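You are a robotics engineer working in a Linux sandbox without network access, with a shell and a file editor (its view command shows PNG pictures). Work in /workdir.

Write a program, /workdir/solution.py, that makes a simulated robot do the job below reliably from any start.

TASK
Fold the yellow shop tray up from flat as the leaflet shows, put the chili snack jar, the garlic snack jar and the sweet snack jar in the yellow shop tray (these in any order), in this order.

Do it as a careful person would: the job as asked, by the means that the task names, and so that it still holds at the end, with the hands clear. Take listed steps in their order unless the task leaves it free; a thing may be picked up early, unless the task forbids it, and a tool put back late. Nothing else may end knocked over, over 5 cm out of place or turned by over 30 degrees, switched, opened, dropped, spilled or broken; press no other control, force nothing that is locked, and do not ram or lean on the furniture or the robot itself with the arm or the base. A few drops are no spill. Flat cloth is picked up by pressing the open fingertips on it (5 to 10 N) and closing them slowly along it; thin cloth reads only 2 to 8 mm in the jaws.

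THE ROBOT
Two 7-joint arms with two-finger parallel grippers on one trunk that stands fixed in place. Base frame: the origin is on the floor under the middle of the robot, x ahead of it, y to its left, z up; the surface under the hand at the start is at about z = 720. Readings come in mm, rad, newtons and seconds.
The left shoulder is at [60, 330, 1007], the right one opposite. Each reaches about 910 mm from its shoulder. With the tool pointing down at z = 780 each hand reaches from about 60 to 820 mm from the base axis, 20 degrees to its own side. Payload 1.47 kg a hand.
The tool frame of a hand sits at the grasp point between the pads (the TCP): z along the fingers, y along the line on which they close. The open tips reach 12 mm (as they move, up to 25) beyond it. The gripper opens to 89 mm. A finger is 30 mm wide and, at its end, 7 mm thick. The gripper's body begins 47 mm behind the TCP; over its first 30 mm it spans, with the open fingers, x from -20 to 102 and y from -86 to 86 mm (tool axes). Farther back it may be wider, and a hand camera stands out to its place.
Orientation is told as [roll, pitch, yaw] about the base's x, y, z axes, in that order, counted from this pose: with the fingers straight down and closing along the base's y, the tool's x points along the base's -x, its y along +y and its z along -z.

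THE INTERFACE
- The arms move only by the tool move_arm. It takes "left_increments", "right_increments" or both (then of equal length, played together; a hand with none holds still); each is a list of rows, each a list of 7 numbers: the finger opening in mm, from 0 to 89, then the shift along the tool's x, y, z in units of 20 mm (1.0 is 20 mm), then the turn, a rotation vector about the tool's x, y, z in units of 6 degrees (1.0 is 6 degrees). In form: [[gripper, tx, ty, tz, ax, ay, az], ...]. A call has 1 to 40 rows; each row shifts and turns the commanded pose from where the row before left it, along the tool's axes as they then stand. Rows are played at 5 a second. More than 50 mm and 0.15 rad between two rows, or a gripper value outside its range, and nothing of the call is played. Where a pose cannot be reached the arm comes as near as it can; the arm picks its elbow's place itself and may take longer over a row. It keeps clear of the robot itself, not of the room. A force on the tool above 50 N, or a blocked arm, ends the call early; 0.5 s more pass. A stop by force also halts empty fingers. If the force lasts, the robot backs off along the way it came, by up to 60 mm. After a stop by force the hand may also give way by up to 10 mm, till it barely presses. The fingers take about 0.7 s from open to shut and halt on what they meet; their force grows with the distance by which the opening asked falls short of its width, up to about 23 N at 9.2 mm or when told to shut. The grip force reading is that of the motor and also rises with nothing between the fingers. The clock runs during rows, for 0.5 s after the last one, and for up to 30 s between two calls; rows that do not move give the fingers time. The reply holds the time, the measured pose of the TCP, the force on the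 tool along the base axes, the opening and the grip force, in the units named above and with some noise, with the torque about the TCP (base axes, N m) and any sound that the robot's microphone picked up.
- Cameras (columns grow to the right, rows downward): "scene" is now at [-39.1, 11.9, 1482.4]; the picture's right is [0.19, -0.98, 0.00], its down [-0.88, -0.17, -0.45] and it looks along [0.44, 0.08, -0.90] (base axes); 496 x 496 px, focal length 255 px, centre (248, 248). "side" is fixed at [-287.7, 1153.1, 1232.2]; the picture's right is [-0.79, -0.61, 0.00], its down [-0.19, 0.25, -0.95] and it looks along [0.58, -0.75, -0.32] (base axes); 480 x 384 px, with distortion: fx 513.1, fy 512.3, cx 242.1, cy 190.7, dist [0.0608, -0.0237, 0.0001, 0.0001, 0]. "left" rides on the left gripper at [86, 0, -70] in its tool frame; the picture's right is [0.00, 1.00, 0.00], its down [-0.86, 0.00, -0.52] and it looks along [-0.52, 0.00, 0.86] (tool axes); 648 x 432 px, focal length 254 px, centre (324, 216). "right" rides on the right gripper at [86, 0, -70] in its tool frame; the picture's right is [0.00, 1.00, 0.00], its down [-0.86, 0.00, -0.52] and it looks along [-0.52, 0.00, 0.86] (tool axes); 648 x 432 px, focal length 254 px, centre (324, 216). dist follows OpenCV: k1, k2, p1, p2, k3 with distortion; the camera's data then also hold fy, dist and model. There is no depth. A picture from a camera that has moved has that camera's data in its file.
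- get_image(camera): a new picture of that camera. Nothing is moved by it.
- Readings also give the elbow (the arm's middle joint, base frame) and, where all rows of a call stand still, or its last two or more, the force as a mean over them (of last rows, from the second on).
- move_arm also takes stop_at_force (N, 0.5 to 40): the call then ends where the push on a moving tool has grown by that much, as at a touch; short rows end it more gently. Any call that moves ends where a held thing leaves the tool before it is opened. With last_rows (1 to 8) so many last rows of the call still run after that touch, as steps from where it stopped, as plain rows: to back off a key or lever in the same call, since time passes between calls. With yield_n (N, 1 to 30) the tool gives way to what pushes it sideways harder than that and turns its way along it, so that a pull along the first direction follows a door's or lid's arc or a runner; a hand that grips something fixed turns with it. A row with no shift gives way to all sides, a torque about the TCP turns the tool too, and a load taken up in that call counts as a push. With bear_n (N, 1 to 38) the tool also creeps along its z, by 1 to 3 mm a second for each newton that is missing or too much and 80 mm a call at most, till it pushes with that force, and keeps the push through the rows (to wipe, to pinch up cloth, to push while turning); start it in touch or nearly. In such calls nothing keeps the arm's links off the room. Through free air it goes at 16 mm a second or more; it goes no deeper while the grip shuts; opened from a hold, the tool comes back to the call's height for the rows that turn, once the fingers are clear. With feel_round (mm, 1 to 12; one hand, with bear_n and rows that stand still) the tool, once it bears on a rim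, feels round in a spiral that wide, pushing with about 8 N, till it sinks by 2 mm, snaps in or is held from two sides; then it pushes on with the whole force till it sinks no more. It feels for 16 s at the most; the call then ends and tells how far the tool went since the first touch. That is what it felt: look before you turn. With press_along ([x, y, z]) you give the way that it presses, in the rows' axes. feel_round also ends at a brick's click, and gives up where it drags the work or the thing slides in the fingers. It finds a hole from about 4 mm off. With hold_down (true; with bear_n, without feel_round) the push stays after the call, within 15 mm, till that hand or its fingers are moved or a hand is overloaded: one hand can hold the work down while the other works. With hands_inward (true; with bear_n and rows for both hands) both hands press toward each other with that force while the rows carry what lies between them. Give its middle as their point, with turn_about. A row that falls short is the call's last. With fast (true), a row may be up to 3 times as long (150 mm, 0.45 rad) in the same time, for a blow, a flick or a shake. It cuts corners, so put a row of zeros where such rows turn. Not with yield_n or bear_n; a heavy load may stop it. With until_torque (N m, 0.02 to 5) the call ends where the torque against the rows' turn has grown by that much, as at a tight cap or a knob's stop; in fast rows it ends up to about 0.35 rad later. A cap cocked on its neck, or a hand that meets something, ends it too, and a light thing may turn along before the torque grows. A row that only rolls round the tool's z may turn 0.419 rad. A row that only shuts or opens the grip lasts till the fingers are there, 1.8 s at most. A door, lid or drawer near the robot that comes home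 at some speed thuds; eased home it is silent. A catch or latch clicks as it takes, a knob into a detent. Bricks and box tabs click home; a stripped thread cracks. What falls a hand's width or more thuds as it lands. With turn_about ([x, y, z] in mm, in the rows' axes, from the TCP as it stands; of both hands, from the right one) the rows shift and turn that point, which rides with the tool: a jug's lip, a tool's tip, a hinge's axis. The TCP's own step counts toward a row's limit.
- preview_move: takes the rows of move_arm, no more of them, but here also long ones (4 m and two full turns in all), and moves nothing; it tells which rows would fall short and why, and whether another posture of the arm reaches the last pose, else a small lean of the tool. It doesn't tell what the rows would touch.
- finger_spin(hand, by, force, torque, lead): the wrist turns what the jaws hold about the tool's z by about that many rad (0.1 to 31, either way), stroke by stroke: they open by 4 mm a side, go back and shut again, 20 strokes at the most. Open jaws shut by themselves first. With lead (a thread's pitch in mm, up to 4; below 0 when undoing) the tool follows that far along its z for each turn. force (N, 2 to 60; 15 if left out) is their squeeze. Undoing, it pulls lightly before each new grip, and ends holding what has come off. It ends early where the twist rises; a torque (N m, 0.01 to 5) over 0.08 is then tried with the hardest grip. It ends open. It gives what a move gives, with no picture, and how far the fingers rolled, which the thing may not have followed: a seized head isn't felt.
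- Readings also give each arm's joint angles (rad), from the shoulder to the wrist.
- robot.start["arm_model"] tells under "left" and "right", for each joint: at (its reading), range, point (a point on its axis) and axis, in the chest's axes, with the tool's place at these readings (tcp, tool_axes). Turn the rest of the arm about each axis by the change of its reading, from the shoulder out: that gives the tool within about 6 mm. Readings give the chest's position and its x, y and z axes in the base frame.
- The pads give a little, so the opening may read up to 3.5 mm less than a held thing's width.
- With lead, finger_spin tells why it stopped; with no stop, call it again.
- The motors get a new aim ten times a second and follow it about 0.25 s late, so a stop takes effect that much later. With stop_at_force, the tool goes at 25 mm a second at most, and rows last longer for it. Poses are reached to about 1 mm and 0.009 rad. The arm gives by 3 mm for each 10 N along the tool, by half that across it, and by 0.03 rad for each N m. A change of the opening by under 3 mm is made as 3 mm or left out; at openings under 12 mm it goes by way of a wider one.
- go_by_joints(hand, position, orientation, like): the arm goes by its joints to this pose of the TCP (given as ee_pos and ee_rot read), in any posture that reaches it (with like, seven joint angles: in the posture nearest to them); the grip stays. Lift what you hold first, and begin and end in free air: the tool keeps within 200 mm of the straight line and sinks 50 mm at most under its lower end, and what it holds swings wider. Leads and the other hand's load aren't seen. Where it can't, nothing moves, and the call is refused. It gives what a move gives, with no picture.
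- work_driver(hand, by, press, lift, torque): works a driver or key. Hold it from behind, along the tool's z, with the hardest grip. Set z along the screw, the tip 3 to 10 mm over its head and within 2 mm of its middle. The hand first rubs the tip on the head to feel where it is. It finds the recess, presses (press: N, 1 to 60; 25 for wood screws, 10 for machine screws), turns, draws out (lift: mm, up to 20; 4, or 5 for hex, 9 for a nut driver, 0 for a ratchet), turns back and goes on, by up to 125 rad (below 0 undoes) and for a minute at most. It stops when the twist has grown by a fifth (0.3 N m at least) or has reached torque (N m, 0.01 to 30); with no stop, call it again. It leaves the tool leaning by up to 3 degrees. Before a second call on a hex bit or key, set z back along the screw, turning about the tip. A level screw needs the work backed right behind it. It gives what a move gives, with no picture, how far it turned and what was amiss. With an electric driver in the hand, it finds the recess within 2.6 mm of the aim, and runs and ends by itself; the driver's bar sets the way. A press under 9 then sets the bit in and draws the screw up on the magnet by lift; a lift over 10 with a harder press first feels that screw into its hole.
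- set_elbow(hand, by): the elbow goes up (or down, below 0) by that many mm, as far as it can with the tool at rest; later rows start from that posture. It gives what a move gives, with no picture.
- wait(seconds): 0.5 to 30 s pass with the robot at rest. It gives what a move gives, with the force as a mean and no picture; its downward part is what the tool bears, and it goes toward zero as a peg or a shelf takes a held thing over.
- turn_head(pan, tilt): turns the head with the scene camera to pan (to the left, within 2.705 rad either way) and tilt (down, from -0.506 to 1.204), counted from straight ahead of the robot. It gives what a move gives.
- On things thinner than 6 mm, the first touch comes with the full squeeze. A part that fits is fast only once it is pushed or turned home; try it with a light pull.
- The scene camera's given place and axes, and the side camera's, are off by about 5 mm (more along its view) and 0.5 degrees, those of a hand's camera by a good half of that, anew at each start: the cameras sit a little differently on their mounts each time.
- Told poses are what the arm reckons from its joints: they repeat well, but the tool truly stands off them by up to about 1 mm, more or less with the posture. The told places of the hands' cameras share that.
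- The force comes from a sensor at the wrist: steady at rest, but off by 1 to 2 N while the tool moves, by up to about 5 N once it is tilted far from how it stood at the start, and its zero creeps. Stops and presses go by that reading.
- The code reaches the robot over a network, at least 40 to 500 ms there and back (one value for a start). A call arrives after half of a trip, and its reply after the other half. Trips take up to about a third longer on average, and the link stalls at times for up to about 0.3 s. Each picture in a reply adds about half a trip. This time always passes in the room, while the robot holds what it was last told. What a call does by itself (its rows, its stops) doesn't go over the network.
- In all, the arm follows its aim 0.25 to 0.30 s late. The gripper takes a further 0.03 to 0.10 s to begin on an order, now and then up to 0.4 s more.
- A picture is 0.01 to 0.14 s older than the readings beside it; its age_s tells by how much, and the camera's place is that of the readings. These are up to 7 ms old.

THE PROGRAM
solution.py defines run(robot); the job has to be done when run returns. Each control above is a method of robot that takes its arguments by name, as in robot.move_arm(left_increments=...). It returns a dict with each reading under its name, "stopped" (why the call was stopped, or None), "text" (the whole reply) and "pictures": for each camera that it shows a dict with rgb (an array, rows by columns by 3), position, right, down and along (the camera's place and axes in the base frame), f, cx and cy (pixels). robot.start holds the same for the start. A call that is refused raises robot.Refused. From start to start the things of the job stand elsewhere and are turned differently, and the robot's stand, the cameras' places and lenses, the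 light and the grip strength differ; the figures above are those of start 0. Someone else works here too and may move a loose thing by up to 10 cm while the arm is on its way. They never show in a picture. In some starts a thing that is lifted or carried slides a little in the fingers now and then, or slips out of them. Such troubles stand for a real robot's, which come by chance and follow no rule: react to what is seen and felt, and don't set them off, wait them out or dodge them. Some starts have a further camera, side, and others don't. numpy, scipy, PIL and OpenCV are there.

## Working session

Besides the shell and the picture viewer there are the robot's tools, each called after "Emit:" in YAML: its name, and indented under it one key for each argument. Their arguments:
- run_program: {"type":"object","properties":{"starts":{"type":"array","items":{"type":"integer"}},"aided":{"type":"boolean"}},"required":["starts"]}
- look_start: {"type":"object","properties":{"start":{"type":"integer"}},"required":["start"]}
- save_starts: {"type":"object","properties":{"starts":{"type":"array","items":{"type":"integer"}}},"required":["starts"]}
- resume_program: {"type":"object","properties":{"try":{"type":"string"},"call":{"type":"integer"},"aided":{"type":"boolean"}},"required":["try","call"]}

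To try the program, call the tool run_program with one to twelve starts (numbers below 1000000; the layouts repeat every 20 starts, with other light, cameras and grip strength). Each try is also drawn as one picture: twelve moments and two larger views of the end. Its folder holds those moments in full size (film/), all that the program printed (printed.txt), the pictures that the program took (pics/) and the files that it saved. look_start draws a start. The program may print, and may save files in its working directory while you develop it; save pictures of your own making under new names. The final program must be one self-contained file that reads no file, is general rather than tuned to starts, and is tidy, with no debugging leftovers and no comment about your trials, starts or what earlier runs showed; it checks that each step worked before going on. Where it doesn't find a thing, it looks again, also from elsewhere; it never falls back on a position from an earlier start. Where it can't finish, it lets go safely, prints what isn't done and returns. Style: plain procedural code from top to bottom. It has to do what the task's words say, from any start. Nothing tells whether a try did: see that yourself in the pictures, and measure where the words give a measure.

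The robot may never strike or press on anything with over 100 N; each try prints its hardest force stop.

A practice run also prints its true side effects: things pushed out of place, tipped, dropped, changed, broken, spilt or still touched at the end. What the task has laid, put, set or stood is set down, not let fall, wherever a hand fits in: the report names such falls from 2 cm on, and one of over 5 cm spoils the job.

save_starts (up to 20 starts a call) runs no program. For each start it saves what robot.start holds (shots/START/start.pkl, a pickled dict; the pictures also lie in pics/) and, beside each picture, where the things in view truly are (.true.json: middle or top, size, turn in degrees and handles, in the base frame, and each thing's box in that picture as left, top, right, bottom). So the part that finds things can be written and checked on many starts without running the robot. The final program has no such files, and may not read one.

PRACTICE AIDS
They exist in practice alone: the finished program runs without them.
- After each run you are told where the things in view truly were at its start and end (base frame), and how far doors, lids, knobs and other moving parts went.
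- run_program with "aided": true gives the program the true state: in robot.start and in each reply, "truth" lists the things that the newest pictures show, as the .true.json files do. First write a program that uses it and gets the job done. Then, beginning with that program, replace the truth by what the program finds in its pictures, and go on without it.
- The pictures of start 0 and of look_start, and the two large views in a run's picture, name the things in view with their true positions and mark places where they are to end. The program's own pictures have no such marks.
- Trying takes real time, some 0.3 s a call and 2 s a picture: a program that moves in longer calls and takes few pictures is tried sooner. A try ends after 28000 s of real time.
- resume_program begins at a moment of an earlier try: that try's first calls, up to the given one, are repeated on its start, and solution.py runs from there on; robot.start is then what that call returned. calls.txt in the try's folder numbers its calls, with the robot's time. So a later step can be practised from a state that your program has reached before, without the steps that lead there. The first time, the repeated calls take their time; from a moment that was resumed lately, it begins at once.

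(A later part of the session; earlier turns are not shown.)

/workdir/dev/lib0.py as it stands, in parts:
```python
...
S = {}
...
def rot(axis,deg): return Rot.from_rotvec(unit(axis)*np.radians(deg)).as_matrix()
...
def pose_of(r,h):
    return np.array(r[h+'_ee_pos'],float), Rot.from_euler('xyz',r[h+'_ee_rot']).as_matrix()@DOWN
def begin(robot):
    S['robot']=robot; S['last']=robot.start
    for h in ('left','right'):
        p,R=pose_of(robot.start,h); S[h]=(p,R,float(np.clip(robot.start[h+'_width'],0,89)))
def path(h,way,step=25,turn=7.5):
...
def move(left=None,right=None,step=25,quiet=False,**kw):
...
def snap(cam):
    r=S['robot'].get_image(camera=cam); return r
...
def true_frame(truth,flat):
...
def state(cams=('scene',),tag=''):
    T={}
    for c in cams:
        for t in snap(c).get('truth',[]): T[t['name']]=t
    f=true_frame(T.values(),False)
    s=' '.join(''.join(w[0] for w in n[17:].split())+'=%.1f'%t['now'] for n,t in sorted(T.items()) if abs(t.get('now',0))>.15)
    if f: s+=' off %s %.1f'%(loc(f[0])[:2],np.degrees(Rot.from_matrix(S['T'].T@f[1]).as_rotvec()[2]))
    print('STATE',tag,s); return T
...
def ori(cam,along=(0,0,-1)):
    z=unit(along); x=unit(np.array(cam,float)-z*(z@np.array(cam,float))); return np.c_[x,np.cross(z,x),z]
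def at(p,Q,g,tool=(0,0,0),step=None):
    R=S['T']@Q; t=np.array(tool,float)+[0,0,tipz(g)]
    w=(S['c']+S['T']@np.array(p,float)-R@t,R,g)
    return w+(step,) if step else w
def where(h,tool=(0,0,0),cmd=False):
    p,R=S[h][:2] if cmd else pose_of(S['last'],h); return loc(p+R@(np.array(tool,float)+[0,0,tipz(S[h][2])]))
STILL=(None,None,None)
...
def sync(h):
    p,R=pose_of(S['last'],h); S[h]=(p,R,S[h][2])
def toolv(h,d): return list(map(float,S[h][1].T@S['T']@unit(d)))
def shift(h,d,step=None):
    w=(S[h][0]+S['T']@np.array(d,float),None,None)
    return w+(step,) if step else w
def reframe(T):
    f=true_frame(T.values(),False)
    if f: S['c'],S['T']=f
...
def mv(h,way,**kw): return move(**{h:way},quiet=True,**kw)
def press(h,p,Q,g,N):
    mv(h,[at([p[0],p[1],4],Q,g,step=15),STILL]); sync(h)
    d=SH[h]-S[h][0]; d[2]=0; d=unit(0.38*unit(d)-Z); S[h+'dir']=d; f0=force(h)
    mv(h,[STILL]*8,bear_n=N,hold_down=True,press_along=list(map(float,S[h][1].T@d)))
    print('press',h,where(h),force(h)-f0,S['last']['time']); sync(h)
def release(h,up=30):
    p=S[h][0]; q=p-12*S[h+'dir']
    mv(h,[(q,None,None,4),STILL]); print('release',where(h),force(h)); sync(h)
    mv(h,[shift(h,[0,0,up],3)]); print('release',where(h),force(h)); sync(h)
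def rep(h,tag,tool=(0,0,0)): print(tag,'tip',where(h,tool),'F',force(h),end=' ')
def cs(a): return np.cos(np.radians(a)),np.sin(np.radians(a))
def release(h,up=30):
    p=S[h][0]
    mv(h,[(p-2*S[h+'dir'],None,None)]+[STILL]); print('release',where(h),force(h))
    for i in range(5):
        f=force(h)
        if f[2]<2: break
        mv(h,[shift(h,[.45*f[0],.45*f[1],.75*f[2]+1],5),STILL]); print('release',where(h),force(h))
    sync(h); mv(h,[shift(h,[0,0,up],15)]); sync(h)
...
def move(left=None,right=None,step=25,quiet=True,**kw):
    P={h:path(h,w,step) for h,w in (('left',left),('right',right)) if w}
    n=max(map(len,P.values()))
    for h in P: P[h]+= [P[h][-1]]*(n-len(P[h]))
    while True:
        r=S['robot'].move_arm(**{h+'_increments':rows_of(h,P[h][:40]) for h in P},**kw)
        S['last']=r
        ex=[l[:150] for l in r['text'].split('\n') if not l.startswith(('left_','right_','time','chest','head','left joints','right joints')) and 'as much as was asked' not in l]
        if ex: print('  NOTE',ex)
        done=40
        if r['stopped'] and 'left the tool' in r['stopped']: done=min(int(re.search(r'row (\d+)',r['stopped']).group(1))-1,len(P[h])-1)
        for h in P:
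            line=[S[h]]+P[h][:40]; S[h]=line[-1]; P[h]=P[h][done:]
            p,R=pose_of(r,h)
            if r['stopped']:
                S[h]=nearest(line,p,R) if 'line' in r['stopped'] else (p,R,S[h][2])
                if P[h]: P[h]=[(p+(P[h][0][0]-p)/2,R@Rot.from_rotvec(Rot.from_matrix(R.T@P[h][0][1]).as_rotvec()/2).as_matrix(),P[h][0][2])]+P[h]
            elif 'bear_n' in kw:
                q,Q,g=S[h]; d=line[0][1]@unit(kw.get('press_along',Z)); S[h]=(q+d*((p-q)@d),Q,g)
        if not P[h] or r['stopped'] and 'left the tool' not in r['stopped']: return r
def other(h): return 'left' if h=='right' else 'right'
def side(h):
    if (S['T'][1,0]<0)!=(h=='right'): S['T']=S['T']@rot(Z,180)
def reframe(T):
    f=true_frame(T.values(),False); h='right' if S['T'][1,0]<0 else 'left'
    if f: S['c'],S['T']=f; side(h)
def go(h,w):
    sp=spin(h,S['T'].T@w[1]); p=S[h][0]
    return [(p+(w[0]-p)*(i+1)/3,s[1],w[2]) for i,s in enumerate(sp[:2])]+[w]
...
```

Emit:
run_program:
  starts: [1,9,11,2]
  aided: true

```text
start 1: the program ran to its end; ended at 136 s after 68 calls; force stops 0; side effects: none; picture: runs/023_start1/film.png
truly, at the start (base frame, mm): yellow shop tray middle [503.0, 183.0, 721.0], turned -84.0 degrees; chili snack jar middle [553.0, -129.0, 758.0], turned -83.0 degrees; yellow shop tray inside top [507.0, 183.0, 723.0], turned -84.0 degrees; garlic snack jar middle [466.0, -139.0, 758.0], turned -83.0 degrees; sweet snack jar middle [378.0, -150.0, 758.0], turned -83.0 degrees; jar board middle [466.0, -139.0, 726.0], turned -83.0 degrees; yellow shop tray right inner wall middle [522.0, -11.0, 721.0], turned to -0.0 degrees (shut 90.0, open 0.0); yellow shop tray right wall top middle [519.0, 19.0, 721.0], turned to -0.0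 degrees (shut 90.0, open 0.0); yellow shop tray front wall middle [421.0, 175.0, 721.0], turned to -0.0 degrees (shut 90.0, open 0.0); yellow shop tray right front ear middle [435.0, 46.0, 721.0], turned to 0.0 degrees (shut 90.0, open 0.0); yellow shop tray left front ear middle [409.0, 304.0, 721.0], turned to -0.0 degrees (shut 90.0, open 0.0); yellow shop tray right outer wall middle [516.0, 48.0, 721.0], turned to 0.0 degrees (shut 90.0, open 0.0); yellow shop tray left outer wall middle [490.0, 317.0, 721.0], turned to 0.0 degrees (shut 90.0, open 0.0); yellow shop tray left wall top middle [487.0, 347.0, 721.0], turned to -0.0 degrees (shut 90.0, open 0.0); yellow shop tray back wall middle [586.0, 191.0, 721.0], turned to -0.0 degrees (shut 90.0, open 0.0); yellow shop tray left inner wall middle [485.0, 376.0, 721.0], turned to -0.0 degrees (shut 90.0, open 0.0)
truly, at the end (base frame, mm): yellow shop tray middle [409.0, 206.0, 722.0], turned -89.0 degrees; chili snack jar middle [553.0, -129.0, 758.0], turned -83.0 degrees; yellow shop tray inside top [413.0, 206.0, 723.0], turned -89.0 degrees; garlic snack jar middle [466.0, -139.0, 758.0], turned -83.0 degrees; sweet snack jar middle [378.0, -150.0, 758.0], turned -83.0 degrees; yellow shop tray right back ear middle [474.0, 78.0, 746.0], turned to -1.2 degrees (shut 90.0, open 0.0); yellow shop tray right outer wall middle [412.0, 71.0, 721.0], turned to -0.0 degrees (shut 90.0, open 0.0); yellow shop tray front wall middle [346.0, 205.0, 747.0], turned to 75.8 degrees (shut 90.0, open 0.0); yellow shop tray left front ear middle [343.0, 334.0, 746.0], turned to -0.5 degrees (shut 90.0, open 0.0); yellow shop tray right wall top middle [413.0, 42.0, 722.0], turned to 0.5 degrees (shut 90.0, open 0.0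); yellow shop tray back wall middle [470.0, 208.0, 748.0], turned to 80.4 degrees (shut 90.0, open 0.0); yellow shop tray right front ear middle [349.0, 75.0, 746.0], turned to -0.5 degrees (shut 90.0, open 0.0); yellow shop tray right inner wall middle [414.0, 12.0, 722.0], turned to 0.0 degrees (shut 90.0, open 0.0); yellow shop tray left outer wall middle [406.0, 341.0, 722.0], turned to 0.0 degrees (shut 90.0, open 0.0); yellow shop tray left wall top middle [405.0, 371.0, 722.0], turned to 0.0 degrees (shut 90.0, open 0.0); yellow shop tray left back ear middle [467.0, 337.0, 746.0], turned to -1.2 degrees (shut 90.0, open 0.0)
truly, parts that move: yellow shop tray right inner wall turns from 90 (shut) to 0 (open) degrees: -0 at the start, -0 to -0 on the way, 0 at the end; yellow shop tray right wall top turns from 90 (shut) to 0 (open) degrees: -0 at the start, -0 to 0.5 on the way, 0.5 at the end; yellow shop tray front wall turns from 90 (shut) to 0 (open) degrees: -0 at the start, -0 to 134.4 on the way, 75.8 at the end; yellow shop tray right front ear turns from 90 (shut) to 0 (open) degrees: 0 at the start, -0.5 to 0.2 on the way, -0.5 at the end; yellow shop tray left front ear turns from 90 (shut) to 0 (open) degrees: -0 at the start, -0.5 to -0 on the way, -0.5 at the end; yellow shop tray right outer wall turns from 90 (shut) to 0 (open) degrees: 0 at the start, -0.1 to 0 on the way, -0 at the end; yellow shop tray left outer wall turns from 90 (shut) to 0 (open) degrees: 0 at the start, 0 to 0.3 on the way, 0 at the end; yellow shop tray left wall top turns from 90 (shut) to 0 (open) degrees: -0 at the start, -0 to -0 on the way, 0 at the end
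[-164.5    1.3    2.9] [-0.2 -2.3 11. ]
[-165.8    6.2    1.5] [-0.3  3.9  9.4]
STATE   off [ 4.  48.6] 8.2
[-164.9    1.1    2.9] [-0.9 -3.7 11.3]
[-165.2    6.5    2.1] [ 0.1  3.9 10.2]
STATE   off [ 1.  23.8] 3.8
[-164.8    0.8    2.8] [-0.  -3.3 11.2]
[-165.3    5.5    2.1] [0.  3.1 8.8]
STATE   off [-0.6 14.4] 1.8
press right [100.4 -45.8   3.1] [ 3.8 -2.8 40.2] 35.5
STATE   off [0. 0.] 0.0
table tip [ 45.9 113.1   0.3] F [-0.1  0.2  0.4] [ -1.9 117.5   0.4]
in tip [ 45.5 108.9   3.1] F [-0.   8.7 -0.6] 40.1
up tip [ 45.3 108.3   5.4] F [-1.   8.2 -1.2] 
two tip [ -3.5 107.1   1.5] F [-1.8  8.8 -1.5] STATE  bw=7.6 fw=0.9 low=0.2 rwt=0.2 off [-0.7 -2. ] 0.6
30 tip [ 20.1 101.9  18.6] F [-0.7 10.3 -2.2] STATE  bw=23.4 fw=1.8 low=0.3 rwt=0.2 off [-0.9 -2.4] 0.8
135 tip [20.4 24.1 33.5] F [0.9 7.4 1.3] STATE  bw=135.2 fw=0.4 lbe=-1.5 rbe=-1.5 rwt=0.2 off [-0.9 -2.6] 0.8
STATE  bw=80.5 fw=0.4 lbe=-1.3 rbe=-1.3 rwt=0.2 off [-1.1 -2.6] 0.8
STATE  bw=80.5 fw=0.3 lbe=-1.3 rbe=-1.3 rfe=0.2 rwt=0.5 off [ 0.5 -2.8] 0.5
press right [101.   36.2   2.5] [ 2.4 -2.6 39.3] 85.2
STATE  bw=80.5 fw=0.3 lbe=-1.3 rbe=-1.3 rfe=0.2 rwt=0.5 off [0. 0.] 0.0
table tip [  44.4 -114.9    0.3] F [-0.3  0.2  0.2] [  -3.4 -119.2    0.6]
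in tip [  43.8 -109.5    0.3] F [  0.4 -12.4   7. ] 89.6
up tip [  42.8 -108.9    1.2] F [ 0.9 -8.  -0.4] 
two tip [  -5.7 -107.3    2.1] F [-2.7 -5.6 -1.9] STATE  bw=80.4 fw=7.9 lbe=-1.3 rbe=-1.3 rfe=0.2 rwt=0.5 off [-0.7  2.2] -0.7
30 tip [  18.2 -102.7   17.2] F [-1.7 -8.2 -2.4] STATE  bw=80.4 fw=24.3 lbe=-1.2 rbe=-1.2 rfe=0.2 rwt=0.5 off [-0.9  2.4] -0.8
135 tip [ 21.  -23.3  34.7] F [-0.9 -5.4  2.4] STATE  bw=80.4 fw=134.3 lbe=-1.2 lfe=-0.3 rbe=-1.2 rfe=-0.3 rwt=0.5 off [-0.9  3. ] -1.0
STATE  bw=80.4 fw=75.9 lbe=-1.2 lfe=-0.5 rbe=-1.2 rfe=-0.5 rwt=0.5 off [-1.1  3. ] -1.1
STATE  bw=80.4 fw=75.8 lbe=-1.2 lfe=-0.5 rbe=-1.2 rfe=-0.5 rwt=0.5 off [-0.3  1.8] -0.9
STATE  bw=80.4 fw=75.8 lbe=-1.2 lfe=-0.5 rbe=-1.2 rfe=-0.5 rwt=0.5 off [0. 0.] 0.0

start 9: the program ran to its end; ended at 159 s after 69 calls; force stops 0; side effects: none; picture: runs/023_start9/film.png
truly, at the start (base frame, mm): yellow shop tray middle [486.0, 192.0, 721.0], turned -119.0 degrees; chili snack jar middle [607.0, -94.0, 758.0], turned -90.0 degrees; yellow shop tray inside top [490.0, 191.0, 723.0], turned -119.0 degrees; garlic snack jar middle [519.0, -95.0, 758.0], turned -90.0 degrees; sweet snack jar middle [431.0, -96.0, 758.0], turned -90.0 degrees; jar board middle [519.0, -95.0, 726.0], turned -90.0 degrees; yellow shop tray front wall middle [413.0, 233.0, 721.0], turned to -0.0 degrees (shut 90.0, open 0.0); yellow shop tray right back ear middle [496.0, 39.0, 721.0], turned to -0.0 degrees (shut 90.0, open 0.0); yellow shop tray right inner wall middle [393.0, 22.0, 721.0], turned to -0.0 degrees (shut 90.0, open 0.0); yellow shop tray right front ear middle [352.0, 118.0, 721.0], turned to 0.0 degrees (shut 90.0, open 0.0); yellow shop tray right wall top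 middle [407.0, 48.0, 721.0], turned to -0.0 degrees (shut 90.0, open 0.0); yellow shop tray left front ear middle [477.0, 345.0, 721.0], turned to -0.0 degrees (shut 90.0, open 0.0); food container middle [610.0, -390.0, 746.0], turned 94.0 degrees; yellow shop tray right outer wall middle [421.0, 74.0, 721.0], turned to 0.0 degrees (shut 90.0, open 0.0); dish cloth middle [431.0, -401.0, 723.0], its own corners [[494.0, -457.0, 721.0], [495.0, -450.0, 723.0], [492.0, -450.0, 724.0], [489.0, -455.0, 725.0]], 27% lying open; yellow shop tray left outer wall middle [551.0, 311.0, 721.0], turned to 0.0 degrees (shut 90.0, open 0.0)
truly, at the end (base frame, mm): yellow shop tray middle [456.0, 250.0, 721.0], turned -90.0 degrees; chili snack jar middle [607.0, -94.0, 758.0], turned -90.0 degrees; yellow shop tray inside top [460.0, 250.0, 723.0], turned -90.0 degrees; garlic snack jar middle [519.0, -95.0, 758.0], turned -90.0 degrees; sweet snack jar middle [431.0, -96.0, 758.0], turned -90.0 degrees; yellow shop tray right back ear middle [516.0, 120.0, 746.0], turned to -1.3 degrees (shut 90.0, open 0.0); yellow shop tray right outer wall middle [455.0, 115.0, 721.0], turned to -0.0 degrees (shut 90.0, open 0.0); yellow shop tray front wall middle [393.0, 251.0, 748.0], turned to 77.2 degrees (shut 90.0, open 0.0); yellow shop tray left front ear middle [394.0, 380.0, 746.0], turned to -1.4 degrees (shut 90.0, open 0.0); yellow shop tray right wall top middle [455.0, 86.0, 722.0], turned to 0.6 degrees (shut 90.0, open 0.0); yellow shop tray right front ear middle [392.0, 121.0, 746.0], turned to -1.4 degrees (shut 90.0, open 0.0); yellow shop tray back wall middle [517.0, 250.0, 748.0], turned to 80.4 degrees (shut 90.0, open 0.0); yellow shop tray right inner wall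 middle [455.0, 56.0, 722.0], turned to -0.0 degrees (shut 90.0, open 0.0); yellow shop tray left outer wall middle [456.0, 385.0, 722.0], turned to 0.0 degrees (shut 90.0, open 0.0); yellow shop tray left wall top middle [456.0, 415.0, 722.0], turned to 0.0 degrees (shut 90.0, open 0.0); yellow shop tray left back ear middle [518.0, 380.0, 746.0], turned to -1.3 degrees (shut 90.0, open 0.0)
truly, parts that move: yellow shop tray front wall turns from 90 (shut) to 0 (open) degrees: -0 at the start, -0 to 135.3 on the way, 77.2 at the end; yellow shop tray right back ear turns from 90 (shut) to 0 (open) degrees: -0 at the start, -2.5 to -0 on the way, -1.3 at the end; yellow shop tray right inner wall turns from 90 (shut) to 0 (open) degrees: -0 at the start, -0 to -0 on the way, -0 at the end; yellow shop tray right front ear turns from 90 (shut) to 0 (open) degrees: 0 at the start, -1.8 to 0.7 on the way, -1.4 at the end; yellow shop tray right wall top turns from 90 (shut) to 0 (open) degrees: -0 at the start, -0 to 0.6 on the way, 0.6 at the end; yellow shop tray left front ear turns from 90 (shut) to 0 (open) degrees: -0 at the start, -1.8 to -0 on the way, -1.4 at the end; yellow shop tray right outer wall turns from 90 (shut) to 0 (open) degrees: 0 at the start, -0.1 to 0 on the way, -0 at the end; yellow shop tray left outer wall turns from 90 (shut) to 0 (open) degrees: 0 at the start, 0 to 0.2 on the way, 0 at the end
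[-165.8    0.8    3. ] [ 1.8 -3.3 11.2]
[-164.3    6.8    1.9] [ 1.3  2.9 11.2]
STATE   off [ 7.2 25.4] -3.5
[-164.6    1.1    2.6] [ 1.7 -2.  11. ]
[-166.1    6.     1.6] [0.4 3.6 9.1]
  NOTE ['stopped in row 2 (left hand): the held thing left the tool; the commanded pose is now the measured one']
STATE   off [ 0.  13.2] 0.0
[-164.6    0.5    2.6] [ 1.2 -4.2 13.1]
[-165.5    3.9    2.1] [-0.1  2.8  7.4]
STATE   off [-0.8  8.4] 0.2
press right [101.1 -46.3   1.9] [ 4.4 -2.1 39.1] 42.0
STATE  rwt=0.5 off [0. 0.] 0.0
table tip [ 44.4 115.2   0.3] F [-0.1 -0.1 -0.1] [ -3.4 119.1   0.4]
in tip [ 44.1 108.4   2.3] F [-0.3  9.1 -0.7] 47.8
up tip [ 43.6 107.7   5. ] F [ 0.6  8.7 -1.5] 
two tip [ -5.5 106.2   1.9] F [-2.3  9.  -1.8] STATE  bw=8.5 fw=0.8 low=0.2 rwt=0.6 off [-0.8 -2.2] 0.7
30 tip [ 18.7 100.6  19.1] F [-2.   9.7 -1.5] STATE  bw=26.2 fw=1.4 low=0.2 rwt=0.6 off [-0.8 -2.2] 0.7
135 tip [20.  23.5 33.8] F [-1.4  5.9  1.8] STATE  bw=135.2 fw=0.2 lbe=-1.6 rbe=-1.6 rwt=0.6 off [-0.8 -2.2] 0.7
STATE  bw=80.5 fw=0.2 lbe=-1.3 rbe=-1.3 rwt=0.6 off [-0.8 -2.2] 0.7
STATE  bw=80.5 fw=0.2 lbe=-1.3 rbe=-1.3 rfe=0.7 rwt=0.6 off [ 0.8 -3. ] 0.6
press right [101.8  34.9   1.3] [ 3.5 -1.9 38.9] 101.0
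STATE  bw=80.5 fw=0.2 lbe=-1.3 rbe=-1.3 rfe=0.7 rwt=0.6 off [0. 0.] 0.0
table tip [  44.4 -116.     0.4] F [-0.2 -0.4  1.7] [  -3.4 -120.1    0.6]
in tip [  45.8 -110.    -0.1] F [ -0.7 -11.5   8.6] 106.9
up tip [  44.9 -110.1    1.7] F [ 0.2 -8.  -0.6] 
two tip [  -3.8 -108.     1.9] F [ 0.5 -6.8 -2.5] STATE  bw=80.5 fw=8.2 lbe=-1.3 rbe=-1.3 rfe=0.7 rwt=0.6 off [-0.8  1.4] -0.8
30 tip [  19.2 -103.2   17. ] F [-0. -9. -2.] STATE  bw=80.5 fw=24.5 lbe=-1.3 rbe=-1.3 rfe=0.7 rwt=0.6 off [-1.   2.2] -1.1
135 tip [ 20.8 -23.5  34.7] F [ 0.3 -5.4  1.8] STATE  bw=80.5 fw=135.1 lbe=-1.3 lfe=-1.5 rbe=-1.3 rfe=-1.5 rwt=0.6 off [-1.  3.] -1.1
STATE  bw=80.5 fw=77.3 lbe=-1.3 lfe=-1.4 rbe=-1.3 rfe=-1.4 rwt=0.6 off [-1.  3.] -1.1
STATE  bw=80.4 fw=77.2 lbe=-1.3 lfe=-1.4 rbe=-1.3 rfe=-1.4 rwt=0.6 off [-0.4  1.2] -1.2
STATE  bw=80.4 fw=77.2 lbe=-1.3 lfe=-1.4 rbe=-1.3 rfe=-1.4 rwt=0.6 off [0. 0.] 0.0

start 11: the program ran to its end; ended at 104 s after 54 calls; force stops 0; side effects: shop tray is still touched; shop tray right side is still touched; picture: runs/023_start11/film.png
truly, at the start (base frame, mm): yellow shop tray middle [340.0, 194.0, 721.0], turned -66.0 degrees; chili snack jar middle [459.0, -94.0, 758.0], turned -75.0 degrees; yellow shop tray inside top [344.0, 196.0, 723.0], turned -66.0 degrees; garlic snack jar middle [374.0, -116.0, 758.0], turned -75.0 degrees; sweet snack jar middle [289.0, -139.0, 758.0], turned -75.0 degrees; yellow shop tray back wall middle [416.0, 228.0, 721.0], turned to -0.0 degrees (shut 90.0, open 0.0); yellow shop tray right back ear middle [468.0, 109.0, 721.0], turned to -0.0 degrees (shut 90.0, open 0.0); yellow shop tray left back ear middle [362.0, 346.0, 721.0], turned to 0.0 degrees (shut 90.0, open 0.0);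 jar board middle [374.0, -116.0, 726.0], turned -75.0 degrees; shop tray leaflet middle [656.0, 19.0, 853.0], turned -90.0 degrees; yellow shop tray right outer wall middle [395.0, 71.0, 721.0], turned to 0.0 degrees (shut 90.0, open 0.0); wide bowl middle [712.0, 323.0, 761.0], turned 90.0 degrees; yellow shop tray left outer wall middle [285.0, 317.0, 721.0], turned to 0.0 degrees (shut 90.0, open 0.0); yellow shop tray right wall top middle [407.0, 44.0, 721.0], turned to -0.0 degrees (shut 90.0, open 0.0); yellow shop tray right inner wall middle [419.0, 17.0, 721.0], turned to -0.0 degrees (shut 90.0, open 0.0); pastry wrapper middle [712.0, 314.0, 730.0], its own corners [[741.0, 304.0, 732.0], [725.0, 340.0, 728.0], [686.0, 327.0, 726.0], [703.0, 284.0, 730.0]], 100% lying open
truly, at the end (base frame, mm): yellow shop tray middle [362.0, 229.0, 722.0], turned -88.0 degrees; chili snack jar middle [459.0, -94.0, 758.0], turned -75.0 degrees; yellow shop tray inside top [366.0, 229.0, 723.0], turned -88.0 degrees; garlic snack jar middle [374.0, -116.0, 758.0], turned -75.0 degrees; sweet snack jar middle [289.0, -139.0, 758.0], turned -75.0 degrees; yellow shop tray right back ear middle [427.0, 101.0, 746.0], turned to -1.2 degrees (shut 90.0, open 0.0); yellow shop tray right outer wall middle [366.0, 94.0, 721.0], turned to -0.0 degrees (shut 90.0, open 0.0); yellow shop tray front wall middle [279.0, 226.0, 721.0], turned to -0.0 degrees (shut 90.0, open 0.0); yellow shop tray right wall top middle [367.0, 64.0, 721.0], turned to 0.4 degrees (shut 90.0, open 0.0); yellow shop tray right inner wall middle [368.0, 35.0, 722.0], turned to -0.0 degrees (shut 90.0, open 0.0); yellow shop tray back wall middle [423.0, 230.0, 748.0], turned to 80.5 degrees (shut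 90.0, open 0.0); yellow shop tray right front ear middle [284.0, 97.0, 722.0], turned to 0.1 degrees (shut 90.0, open 0.0); yellow shop tray left front ear middle [277.0, 356.0, 722.0], turned to 0.1 degrees (shut 90.0, open 0.0); yellow shop tray left outer wall middle [358.0, 364.0, 722.0], turned to 0.0 degrees (shut 90.0, open 0.0); yellow shop tray left back ear middle [419.0, 360.0, 746.0], turned to -1.2 degrees (shut 90.0, open 0.0); yellow shop tray left wall top middle [357.0, 394.0, 722.0], turned to -0.0 degrees (shut 90.0, open 0.0)
truly, parts that move: yellow shop tray back wall turns from 90 (shut) to 0 (open) degrees: -0 at the start, -0 to 135.9 on the way, 80.5 at the end; yellow shop tray right back ear turns from 90 (shut) to 0 (open) degrees: -0 at the start, -2.8 to -0 on the way, -1.2 at the end; yellow shop tray left back ear turns from 90 (shut) to 0 (open) degrees: 0 at the start, -2.8 to 0 on the way, -1.2 at the end; yellow shop tray right outer wall turns from 90 (shut) to 0 (open) degrees: 0 at the start, 0 to 0 on the way, -0 at the end; yellow shop tray left outer wall turns from 90 (shut) to 0 (open) degrees: 0 at the start, 0 to 0.2 on the way, 0 at the end; yellow shop tray right wall top turns from 90 (shut) to 0 (open) degrees: -0 at the start, -0 to 0.4 on the way, 0.4 at the end; yellow shop tray right inner wall turns from 90 (shut) to 0 (open) degrees: -0 at the start, -0 to -0 on the way, -0 at the end; yellow shop tray left wall top turns from 90 (shut) to 0 (open) degrees: -0 at the start, -0 to -0 on the way, -0 at the end
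[-164.2    1.2    3. ] [-0.9 -1.8 10.8]
[-164.9    0.6    3. ] [ 0.6 -2.3  5.8]
STATE   off [  9.4 -21.8] 6.6
[-165.8    0.6    3.2] [ 0.4 -0.2  2.3]
[-165.2   -0.1    3.2] [-0.1 -0.2 -0.1]
STATE   off [  6.  -14.4] 3.6
[-165.8    0.6    3.3] [-0.6  0.2  1. ]
[-165.4    0.7    2.9] [ 1.7 -1.1  7. ]
STATE   off [ 0.4 -7.2] 1.6
press right [100.3 -45.7   3.2] [ 4.7 -3.2 40.5] 37.4
STATE  rwt=0.2 off [0. 0.] 0.0
table tip [ 44.7 113.7   0.7] F [ 0.1 -0.1 -0.1] [ -3.1 117.7   0.4]
in tip [ 44.4 109.    2.6] F [-0.5  8.9  0. ] 42.5
up tip [ 44.2 108.6   5. ] F [-0.8  8.9 -1.4] 
two tip [ -4.8 107.    2.1] F [-2.4  9.1 -1.6] STATE  bw=8.8 fw=0.8 low=0.2 rwt=0.2 off [-0.8 -1.8] 0.6
30 tip [ 19.1 101.8  18.8] F [-2.3 10.  -1.3] STATE  bw=25.8 fw=1.4 low=0.2 rwt=0.2 off [-0.8 -1.8] 0.6
135 tip [20.4 24.2 33.8] F [-1.4  5.7  2. ] STATE  bw=135.3 fw=0.4 lbe=-1.7 rbe=-1.7 rwt=0.2 off [-0.9 -2. ] 0.6
STATE  bw=80.6 fw=0.4 lbe=-1.2 rbe=-1.2 rwt=0.2 off [-1.  -1.8] 0.6
STATE  bw=80.6 fw=0.4 lbe=-1.2 rbe=-1.2 rwt=0.2 off [ 0.5 -2. ] 0.5
press right [100.3  36.3   3.2] [ 2.1 -3.1 39.2] 88.3
STATE  bw=80.6 fw=0.4 lbe=-1.2 rbe=-1.2 rwt=0.3 off [0. 0.] 0.0
table tip [  44.8 -114.3    0.4] F [ 0.4 -0.1 -0.1] [  -3.  -118.5    0.6]
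in tip [  43.6 -109.5    0. ] F [ 2.7 -9.9  3.3] 92.9
up tip [  43.5 -109.3    1.6] F [ 1.4 -7.8 -0.7] 
two tip [  -2.2 -103.5    3.8] F [ 0.1 -0.2 -0.1] STATE  bw=80.5 lbe=-1.2 rbe=-1.2 rwt=0.4 off [-0.6  1.2] -0.5
30 tip [ 20.9 -96.9  20.7] F [ 0.1 -0.2 -0.2] STATE  bw=80.5 lbe=-1.2 rbe=-1.2 rwt=0.4 off [-0.6  1.2] -0.5
135 tip [ 20.8 -21.4  35.1] F [ 0.3 -0.1 -0.3] STATE  bw=80.5 lbe=-1.2 rbe=-1.2 rwt=0.4 off [-0.6  1.2] -0.5

start 2: the program ran to its end; ended at 102 s after 55 calls; force stops 0; side effects: shop tray is still touched; shop tray right side is still touched; picture: runs/023_start2/film.png
truly, at the start (base frame, mm): yellow shop tray middle [579.0, 276.0, 721.0], turned -82.0 degrees; chili snack jar middle [660.0, -43.0, 758.0], turned -86.0 degrees; yellow shop tray inside top [583.0, 277.0, 723.0], turned -82.0 degrees; garlic snack jar middle [573.0, -50.0, 758.0], turned -86.0 degrees; sweet snack jar middle [485.0, -56.0, 758.0], turned -86.0 degrees; jar board middle [573.0, -50.0, 726.0], turned -86.0 degrees; yellow shop tray right inner wall middle [606.0, 84.0, 721.0], turned to -0.0 degrees (shut 90.0, open 0.0); yellow shop tray right front ear middle [516.0, 137.0, 721.0], turned to 0.0 degrees (shut 90.0, open 0.0); yellow shop tray right wall top middle [602.0, 113.0, 721.0], turned to -0.0 degrees (shut 90.0, open 0.0); yellow shop tray front wall middle [497.0, 265.0, 721.0], turned to -0.0 degrees (shut 90.0, open 0.0); yellow shop tray right outer wall middle [598.0, 143.0, 721.0], turned to 0.0 degrees (shut 90.0, open 0.0); dish cloth middle [481.0, -351.0, 723.0], its own corners [[544.0, -407.0, 721.0], [545.0, -400.0, 723.0], [542.0, -400.0, 724.0], [539.0, -405.0, 725.0]], 27% lying open; yellow shop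 tray left front ear middle [480.0, 393.0, 721.0], turned to -0.0 degrees (shut 90.0, open 0.0); food container middle [660.0, -340.0, 746.0], turned 94.0 degrees; yellow shop tray right back ear middle [678.0, 159.0, 721.0], turned to -0.0 degrees (shut 90.0, open 0.0); yellow shop tray left outer wall middle [560.0, 410.0, 721.0], turned to 0.0 degrees (shut 90.0, open 0.0)
truly, at the end (base frame, mm): yellow shop tray middle [512.0, 296.0, 721.0], turned -88.0 degrees; chili snack jar middle [660.0, -43.0, 758.0], turned -86.0 degrees; yellow shop tray inside top [516.0, 296.0, 723.0], turned -88.0 degrees; garlic snack jar middle [573.0, -50.0, 758.0], turned -86.0 degrees; sweet snack jar middle [485.0, -56.0, 758.0], turned -86.0 degrees; yellow shop tray right back ear middle [578.0, 169.0, 746.0], turned to -1.3 degrees (shut 90.0, open 0.0); yellow shop tray right outer wall middle [517.0, 161.0, 721.0], turned to -0.0 degrees (shut 90.0, open 0.0); yellow shop tray front wall middle [429.0, 293.0, 722.0], turned to 0.0 degrees (shut 90.0, open 0.0); yellow shop tray right wall top middle [518.0, 131.0, 721.0], turned to 0.3 degrees (shut 90.0, open 0.0); yellow shop tray right inner wall middle [519.0, 102.0, 722.0], turned to -0.0 degrees (shut 90.0, open 0.0); yellow shop tray back wall middle [573.0, 298.0, 748.0], turned to 80.4 degrees (shut 90.0, open 0.0); yellow shop tray right front ear middle [435.0, 163.0, 722.0], turned to 0.0 degrees (shut 90.0, open 0.0); yellow shop tray left front ear middle [426.0, 422.0, 722.0], turned to 0.0 degrees (shut 90.0, open 0.0); yellow shop tray left outer wall middle [507.0, 431.0, 722.0], turned to 0.1 degrees (shut 90.0, open 0.0); yellow shop tray left back ear middle [568.0, 428.0, 746.0], turned to -1.3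 degrees (shut 90.0, open 0.0); yellow shop tray left wall top middle [506.0, 461.0, 722.0], turned to 0.0 degrees (shut 90.0, open 0.0)
truly, parts that move: yellow shop tray right inner wall turns from 90 (shut) to 0 (open) degrees: -0 at the start, -0 to -0 on the way, -0 at the end; yellow shop tray right front ear turns from 90 (shut) to 0 (open) degrees: 0 at the start, 0 to 0 on the way, 0 at the end; yellow shop tray right wall top turns from 90 (shut) to 0 (open) degrees: -0 at the start, -0 to 0.3 on the way, 0.3 at the end; yellow shop tray front wall turns from 90 (shut) to 0 (open) degrees: -0 at the start, -0 to 5 on the way, 0 at the end; yellow shop tray right outer wall turns from 90 (shut) to 0 (open) degrees: 0 at the start, 0 to 0 on the way, -0 at the end; yellow shop tray left front ear turns from 90 (shut) to 0 (open) degrees: -0 at the start, -0 to -0 on the way, 0 at the end; yellow shop tray right back ear turns from 90 (shut) to 0 (open) degrees: -0 at the start, -2.3 to -0 on the way, -1.3 at the end; yellow shop tray left outer wall turns from 90 (shut) to 0 (open) degrees: 0 at the start, 0 to 0.3 on the way, 0.1 at the end
[-165.     0.8    3. ] [ 1.  -4.5 12.3]
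[-165.6    6.4    1.7] [ 0.2  4.3 10. ]
STATE   off [ 2.2 31. ] 4.7
[-164.7    0.6    3. ] [ 0.8 -2.5 11.1]
[-166.3    5.     2.2] [-0.5  3.2  8.9]
STATE   off [-0.8 13.4] 1.9
[-165.2    0.9    2.9] [ 1.5 -4.  12.1]
[-165.2    3.8    2.1] [-0.5  2.6  8.3]
STATE   off [-0.4 10.4] 1.4
press right [101.4 -45.8   3.4] [ 4.1 -1.8 38.2] 35.2
STATE   off [-0.2  0.2] 0.0
table tip [ 45.  114.7   0.3] F [ 0.2 -0.8  1.4] [ -2.8 118.9   0.2]
in tip [ 44.2 108.9   2.6] F [ 0.1  8.8 -0.4] 40.2
up tip [ 43.9 108.7   5.3] F [-0.4  8.  -1.1] 
two tip [ -4.5 107.2   2.4] F [-2.1  8.2 -1.6] STATE  bw=7.2 fw=1.4 low=0.3 off [-0.8 -2. ] 1.0
30 tip [ 19.7 102.4  18.8] F [-0.2 10.6 -1.4] STATE  bw=22.5 fw=2.3 low=0.3 off [-1.1 -2.2] 1.0
135 tip [20.9 24.1 34. ] F [0.2 5.3 1.5] STATE  bw=135.1 fw=0.2 lbe=-1.5 rbe=-1.5 off [-1.1 -2.2] 1.0
STATE  bw=80.4 lbe=-1.3 rbe=-1.3 off [-1.1 -2.2] 1.0
STATE  bw=80.4 lbe=-1.3 rbe=-1.3 rwt=0.2 off [-0.2 -1.8] 0.7
press right [101.8  35.1   3.3] [ 1.1  2.  34.7] 86.2
STATE  bw=80.4 lbe=-1.3 rbe=-1.3 rwt=0.3 off [-0.2  0. ] 0.0
table tip [  44.4 -116.3    0.4] F [-0.5 -1.3  3.1] [  -3.4 -120.1    0.5]
in tip [  44.4 -109.     0.4] F [-0.5 -7.7  3.9] 90.8
up tip [  43.9 -109.     1.7] F [-0.3 -5.9 -0.9] 
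  NOTE ['left hand out of reach, approached as far as the arm can: row 2 (row 2: joint 3, 7 at its end (1 is at the shoulder); short by 2.0 mm and 0.052 rad)']
two tip [  -3.6 -112.9    2.2] F [-0.4 -5.2 -0.9] STATE  bw=80.4 fw=5.0 lbe=-1.3 rbe=-1.3 rwt=0.3 off [0.  0.2] 0.0
30 tip [ 18.3 -99.7  22. ] F [-0.1 -0.1  0. ] STATE  bw=80.4 lbe=-1.3 rbe=-1.3 rwt=0.3 off [0.  0.2] 0.0
135 tip [ 10.6 -23.7  36.9] F [-0.1  0.   0.3] STATE  bw=80.4 lbe=-1.3 rbe=-1.3 rwt=0.3 off [0. 0.] 0.0
```

```bash
cd /workdir && cat >> dev/lib0.py <<'E'
def joints(h): return np.degrees(S['last'][h+'_joint angles']).round()
def catch(h,edge,b,Q,g,N,extra=1.5):
    a=np.cross(b,Z); half=g/2+2
    one,two=Q.T@(half*a-15*b),Q.T@(-half*a-15*b)
    yaw=np.degrees(2/half); roll=rot(b,-np.degrees(3.6/half)); Q=rot(a,1)@Q
    mv(h,[at(edge+half*a+7*b+4*Z,rot(Z,-yaw)@Q,g,one,20),STILL]); sync(h)
    mv(h,[shift(h,[0,0,-9],1)],stop_at_force=1.5); rep(h,'table',one); w0=where(h,one)[2]
    mv(h,[STILL]*3+[shift(h,[0,0,2.5],1),STILL],bear_n=N,press_along=toolv(h,-b)); rep(h,'in',one); print()
    S[h]=(pose_of(S['last'],h)[0],)+S[h][1:]
    e=where(h,one,True); p=np.r_[e[:2],w0+9.3]-extra*b; q=p-roll@a*2*half
    mv(h,[at(p,rot(Z,-yaw)@roll@Q,g,one,2),at(p,roll@Q,g,one,1.5),at(q,rot(Z,yaw*1.2)@roll@Q,g,two,1.5),at(q,rot(Z,yaw*1.2)@Q,g,two,3),at(q,Q,g,two,2)]); rep(h,'two',two); state((h,))
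    return (e-edge)@b
def ear(h,s,top=157,wait=3):
    Q=ori(-Y)
    def wp(a,w=14):
        c,n=cs(a); d=np.array([c,-s*n,0]); m=np.array([-n,-s*c,0])
        return at(np.array([105,61*s,w])+(32+max(0,a-120)/8)*d-m*(1.5+13*abs(n)+15*abs(c)),Q,0,step=9 if w<20 else 25)
    mv(h,[wp(-16,70),wp(-16)[:3]+(20,)]+[wp(a) for a in np.linspace(0,top,12)]+[STILL]*(5*wait)); rep(h,'ear'); state((h,))
    mv(h,[wp(a) for a in np.linspace(top,70,5)]+[wp(70,70)]); state((h,))
def holder(h):
    side(h); o=other(h)
    move(**{o:go(o,at([-65,20,80],ori(Y),30)),h:go(h,at([150,-20,90],ori(-Y),0))})
    press(o,(-65,20),ori(Y),30,30); reframe(state((h,))); print(joints(h),joints(o))
def raise_flap(h,top=70):
    Q=ori(-X); g=54; tool=(15,0,0)
    mv(h,go(h,at([228,0,90],Q,g,tool)))
    off=catch(h,np.array([220,0,0.]),X,Q,g,4.5,.8)
    def wp(a): c,n=cs(a); r=112+off-min(a,30)/12; return at([108+r*c+1.5*n,0,1.5+r*n-1.5*c],Q,g,(15,0,-7),8)
    mv(h,[wp(a) for a in (8,15,22,30)]); rep(h,30,tool); state((h,))
    mv(h,[wp(a) for a in np.linspace(40,top,4)]+[STILL]*5); rep(h,top,tool); state((h,))
    mv(h,[wp(a) for a in np.linspace(top,20,5)]+[shift(h,[10,0,0]),STILL]); sync(h); state((h,))
E
cat > dev/e20.py <<'E'
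def run(robot):
    begin(robot)
    S['c'],S['T']=true_frame(snap('left')['truth'],False)
    for h in ('left','right'):
        holder(h); ear(h,-1); ear(h,1)
        if h=='left': release('right',80)
    raise_flap('right')
E
cat dev/lib0.py dev/e20.py > solution.py
```

```text
(no output)
```

Emit:
resume_program:
  try: "023_start1"
  call: 65
  aided: true

```text
start 1: the program ran to its end; ended at 211 s after 43 calls; force stops 2, the hardest at 66 N; side effects: shop tray is still touched; picture: runs/024_start1/film.png
truly, at the start (base frame, mm): yellow shop tray middle [503.0, 183.0, 721.0], turned -84.0 degrees; chili snack jar middle [553.0, -129.0, 758.0], turned -83.0 degrees; yellow shop tray inside top [507.0, 183.0, 723.0], turned -84.0 degrees; garlic snack jar middle [466.0, -139.0, 758.0], turned -83.0 degrees; sweet snack jar middle [378.0, -150.0, 758.0], turned -83.0 degrees; jar board middle [466.0, -139.0, 726.0], turned -83.0 degrees; yellow shop tray right inner wall middle [522.0, -11.0, 721.0], turned to -0.0 degrees (shut 90.0, open 0.0); yellow shop tray right wall top middle [519.0, 19.0, 721.0], turned to -0.0 degrees (shut 90.0, open 0.0); yellow shop tray front wall middle [421.0, 175.0, 721.0], turned to -0.0 degrees (shut 90.0, open 0.0); yellow shop tray right front ear middle [435.0, 46.0, 721.0], turned to 0.0 degrees (shut 90.0, open 0.0); yellow shop tray left front ear middle [409.0, 304.0, 721.0], turned to -0.0 degrees (shut 90.0, open 0.0); yellow shop tray right outer wall middle [516.0, 48.0, 721.0], turned to 0.0 degrees (shut 90.0, open 0.0); yellow shop tray left outer wall middle [490.0, 317.0, 721.0], turned to 0.0 degrees (shut 90.0, open 0.0); yellow shop tray left wall top middle [487.0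, 347.0, 721.0], turned to -0.0 degrees (shut 90.0, open 0.0); yellow shop tray back wall middle [586.0, 191.0, 721.0], turned to -0.0 degrees (shut 90.0, open 0.0); yellow shop tray left inner wall middle [485.0, 376.0, 721.0], turned to -0.0 degrees (shut 90.0, open 0.0)
truly, at the end (base frame, mm): yellow shop tray middle [433.0, 177.0, 721.0], turned -92.0 degrees; chili snack jar middle [553.0, -129.0, 758.0], turned -83.0 degrees; yellow shop tray inside top [437.0, 177.0, 723.0], turned -92.0 degrees; garlic snack jar middle [466.0, -139.0, 758.0], turned -83.0 degrees; sweet snack jar middle [379.0, -150.0, 758.0], turned -83.0 degrees; yellow shop tray left front ear middle [379.0, 308.0, 747.0], turned to 15.1 degrees (shut 90.0, open 0.0); yellow shop tray left outer wall middle [437.0, 312.0, 722.0], turned to 0.0 degrees (shut 90.0, open 0.0); yellow shop tray front wall middle [368.0, 179.0, 747.0], turned to 71.2 degrees (shut 90.0, open 0.0); yellow shop tray left wall top middle [438.0, 342.0, 722.0], turned to 0.2 degrees (shut 90.0, open 0.0); yellow shop tray right front ear middle [388.0, 73.0, 753.0], turned to 88.1 degrees (shut 90.0, open 0.0); yellow shop tray right wall top middle [427.0, 12.0, 722.0], turned to 0.4 degrees (shut 90.0, open 0.0); yellow shop tray right inner wall middle [426.0, -17.0, 722.0], turned to 0.1 degrees (shut 90.0, open 0.0); yellow shop tray right outer wall middle [428.0, 42.0, 722.0], turned to 0.2 degrees (shut 90.0, open 0.0); yellow shop tray left inner wall middle [439.0, 371.0, 722.0], turned to 0.0 degrees (shut 90.0, open 0.0); yellow shop tray left back ear middle [517.0, 304.0, 732.0], turned to -1.2 degrees (shut 90.0, open 0.0); yellow shop tray right back ear middle [507.0, 44.0, 732.0], turned to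 -1.5 degrees (shut 90.0, open 0.0)
truly, parts that move: yellow shop tray right inner wall turns from 90 (shut) to 0 (open) degrees: -0 at the start, -0 to 0.1 on the way, 0.1 at the end; yellow shop tray right wall top turns from 90 (shut) to 0 (open) degrees: -0 at the start, -0 to 0.5 on the way, 0.4 at the end; yellow shop tray front wall turns from 90 (shut) to 0 (open) degrees: -0 at the start, -0 to 134.4 on the way, 71.2 at the end; yellow shop tray right front ear turns from 90 (shut) to 0 (open) degrees: 0 at the start, -0.5 to 155.1 on the way, 88.1 at the end; yellow shop tray left front ear turns from 90 (shut) to 0 (open) degrees: -0 at the start, -0.5 to 15.2 on the way, 15.1 at the end; yellow shop tray right outer wall turns from 90 (shut) to 0 (open) degrees: 0 at the start, -0.1 to 0.2 on the way, 0.2 at the end; yellow shop tray left outer wall turns from 90 (shut) to 0 (open) degrees: 0 at the start, 0 to 0.3 on the way, 0 at the end; yellow shop tray left wall top turns from 90 (shut) to 0 (open) degrees: -0 at the start, -0 to 0.2 on the way, 0.2 at the end
NOTE ['stops so far: 2, the hardest at 66 N']
  NOTE ['stops so far: 2, the hardest at 66 N']
ear tip [73.7 54.8  0.3] F [2.  1.  9.4] STATE  bw=25.9 fw=88.1 lfe=15.1 lwt=0.2 rfe=-0.5 rwt=0.4 off [-34.2 -17.2] 179.0
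  NOTE ['stops so far: 2, the hardest at 66 N']
STATE  bw=25.9 fw=75.9 lfe=15.2 lwt=0.2 rfe=-0.5 rwt=0.4 off [-31.5 -19.1] 177.1
  NOTE ['stops so far: 2, the hardest at 66 N']
  NOTE ['stops so far: 2, the hardest at 66 N']
  NOTE ['stops so far: 2, the hardest at 66 N']
  NOTE ['stops so far: 2, the hardest at 66 N']
  NOTE ['stops so far: 2, the hardest at 66 N']
  NOTE ['stops so far: 2, the hardest at 66 N']
press left [-51.   -9.7   1.8] [ 1.1  0.2 -4.5] 162.4
STATE  bw=25.9 fw=75.9 lbe=-1.3 lfe=15.2 lwt=0.2 rfe=-0.5 rwt=0.4 off [30.5 20.3] -3.1
[  43.   18.    6.  118.   -3.   45. -130.] [ 16.   7.  -3. 154.  -7.  19.  13.]
  NOTE ['stops so far: 2, the hardest at 66 N']
ear tip [ 78.8 -27.3  14. ] F [0.6 0.4 0.3] STATE  fw=72.7 lbe=-1.3 lfe=15.1 lwt=0.2 rfe=155.1 rwt=0.4 off [-0.5  0.7] 0.2
  NOTE ['stops so far: 2, the hardest at 66 N']
STATE  bw=25.9 fw=71.2 lbe=-1.3 lfe=15.1 lwt=0.2 rfe=88.2 rwt=0.4 off [-0.4  1. ] -0.0
  NOTE ['stops so far: 2, the hardest at 66 N']
  NOTE ['stops so far: 2, the hardest at 66 N']
ear tip [79.  29.4 14.1] F [0.7 0.  0.2] STATE  bw=25.4 fw=71.2 lfe=15.1 lwt=0.2 rbe=-1.5 rfe=88.2 rwt=0.4 off [-0.6  1.2] -0.1
  NOTE ['stops so far: 2, the hardest at 66 N']
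STATE  fw=71.2 lbe=-1.2 lfe=15.1 lwt=0.2 rbe=-1.5 rfe=88.2 rwt=0.4 off [-0.7  1.2] -0.1
  NOTE ['stops so far: 2, the hardest at 66 N']
  NOTE ['stops so far: 2, the hardest at 66 N']
  NOTE ['stops so far: 2, the hardest at 66 N']
table tip [226.8 -27.6   3.7] F [0. 0. 0.]   NOTE ['stops so far: 2, the hardest at 66 N']
in tip [217.9 -26.9   6.1] F [ 0.4 -0.4 -0.3] 
  NOTE ['stops so far: 2, the hardest at 66 N']
two tip [217.3  30.2   5.4] F [ 0.5 -0.6 -0.3] STATE  fw=71.2 lbe=-1.2 lfe=15.1 lwt=0.2 rbe=-1.5 row=0.2 rwt=0.4 off [-0.7  1.9] -0.1
  NOTE ['stops so far: 2, the hardest at 66 N']
30 tip [202.3  -0.1  46.6] F [ 0.8  0.  -0.1] STATE  fw=71.2 lbe=-1.2 lfe=15.1 lwt=0.2 rfe=88.1 row=0.2 rwt=0.4 off [-0.7  1.9] -0.1
  NOTE ['stops so far: 2, the hardest at 66 N']
70 tip [146.6   0.3  94.8] F [ 0.8 -0.1  0. ] STATE  fw=71.2 lbe=-1.2 lfe=15.1 lwt=0.2 rbe=-1.5 rfe=88.1 row=0.2 rwt=0.4 off [-0.7  1.9] -0.1
  NOTE ['stops so far: 2, the hardest at 66 N']
STATE  fw=71.2 lbe=-1.2 lfe=15.1 lwt=0.2 rbe=-1.5 rfe=88.1 row=0.2 rwt=0.4 off [-0.7  2.2] -0.1
```

```bash
cd /workdir && head -20 runs/024_start1/printed.txt; tail -8 runs/023_start1/calls.txt; sed -i "s/'left joints','right joints')) and/'stops so far')) and/" dev/lib0.py; cat dev/lib0.py dev/e20.py > solution.py
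```

```text
  NOTE ['stops so far: 1, the hardest at 66 N', 'stopped in row 17 (left hand): the force on the tool passed its limit at 66 N (the readings are from after the stop) (hand on the other arm); the comm']
  NOTE ['stops so far: 2, the hardest at 66 N', 'stopped in row 7 (right hand): the force on the tool passed its limit at 57 N (the readings are from after the stop) (hand on the other arm); the comm']
  NOTE ['stops so far: 2, the hardest at 66 N']
press right [-81.1 -17.6   7. ] [0.2 1.4 1. ] 123.2
STATE  bw=80.4 fw=75.8 lbe=-1.2 lfe=-0.5 rbe=-1.2 rfe=-0.5 rwt=0.5 off [0. 0.] -180.0
[ 20. -23. -14. 167. -18.  33. -61.] [ 52.  41.  -2.  94.   5.  48. -88.]
  NOTE ['stops so far: 2, the hardest at 66 N']
  NOTE ['stops so far: 2, the hardest at 66 N']
ear tip [68.8 -0.7  2.8] F [ 5.4  0.4 13.1] STATE  bw=25.5 fw=75.7 lbe=-1.4 lfe=-0.5 rfe=-0.5 rwt=0.5 off [-5.8  8.1] -175.8
  NOTE ['stops so far: 2, the hardest at 66 N']
STATE  bw=25.5 fw=75.7 lbe=-1.4 lfe=-0.5 rfe=-0.5 rwt=0.5 off [-5.2  7.5] -176.1
  NOTE ['stops so far: 2, the hardest at 66 N']
  NOTE ['stops so far: 2, the hardest at 66 N']
ear tip [73.7 54.8  0.3] F [2.  1.  9.4] STATE  bw=25.9 fw=88.1 lfe=15.1 lwt=0.2 rfe=-0.5 rwt=0.4 off [-34.2 -17.2] 179.0
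  NOTE ['stops so far: 2, the hardest at 66 N']
STATE  bw=25.9 fw=75.9 lfe=15.2 lwt=0.2 rfe=-0.5 rwt=0.4 off [-31.5 -19.1] 177.1
  NOTE ['stops so far: 2, the hardest at 66 N']
  NOTE ['stops so far: 2, the hardest at 66 N']
  NOTE ['stops so far: 2, the hardest at 66 N']
  NOTE ['stops so far: 2, the hardest at 66 N']
61 111.7 s move_arm
62 112.5 s move_arm
63 114.7 s move_arm
64 114.8 s get_image
65 115.0 s get_image
66 135.6 s wait
67 135.7 s get_image
68 135.9 s get_image
```

```bash
cd /workdir && cat >> dev/lib0.py <<'E'
def balls(p,R,g):
    B=np.array([[0,s*y,z,r] for s in (1,-1) for y,z,r in ((g/2+5,0,18),(38+g*.31,-50,24),(16,-85,40))]+[[0,0,-135,42],[0,0,-190,42],[0,0,-250,45],[84,0,-75,28],[65,0,-125,25]],float)
    return p+B[:,:3]@R.T,B[:,3]
_move=move
def move(left=None,right=None,step=25,quiet=True,**kw):
    P={h:path(h,w,step) if w else [S[h]] for h,w in (('left',left),('right',right))}; m=999
    for i in range(max(map(len,P.values()))):
        (a,r),(b,q)=[balls(*P[h][min(i,len(P[h])-1)]) for h in P]
        m=min(m,(np.linalg.norm(a[:,None]-b,axis=2)-r[:,None]-q).min())
    if m<20: print('  CLOSE %.0f'%m)
    if m<-5: raise SystemExit
    r=_move(left,right,step,quiet,**kw)
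    if r['stopped'] and 'as was asked' not in r['stopped']: raise SystemExit
    return r
def apart(QL,gl,QR,gr):
    h='right' if S['T'][1,0]<0 else 'left'; o=other(h)
    def out(k,u): return (at([u,0,110],ori(Y),0)[0],None,None)
    move(**{o:[out(o,-140)],h:[out(h,140)]})
    move(**{o:go(o,at([-140,0,110],QL,gl)),h:go(h,at([140,0,110],QR,gr))})
def holder(h):
    side(h); o=other(h)
    apart(ori(Y),30,ori(-Y),0)
    mv(o,[at([-65,20,70],ori(Y),30)])
    press(o,(-65,20),ori(Y),30,30); reframe(state((h,))); print(joints(h),joints(o))
E
cat dev/lib0.py dev/e20.py > solution.py
```

```text
(no output)
```

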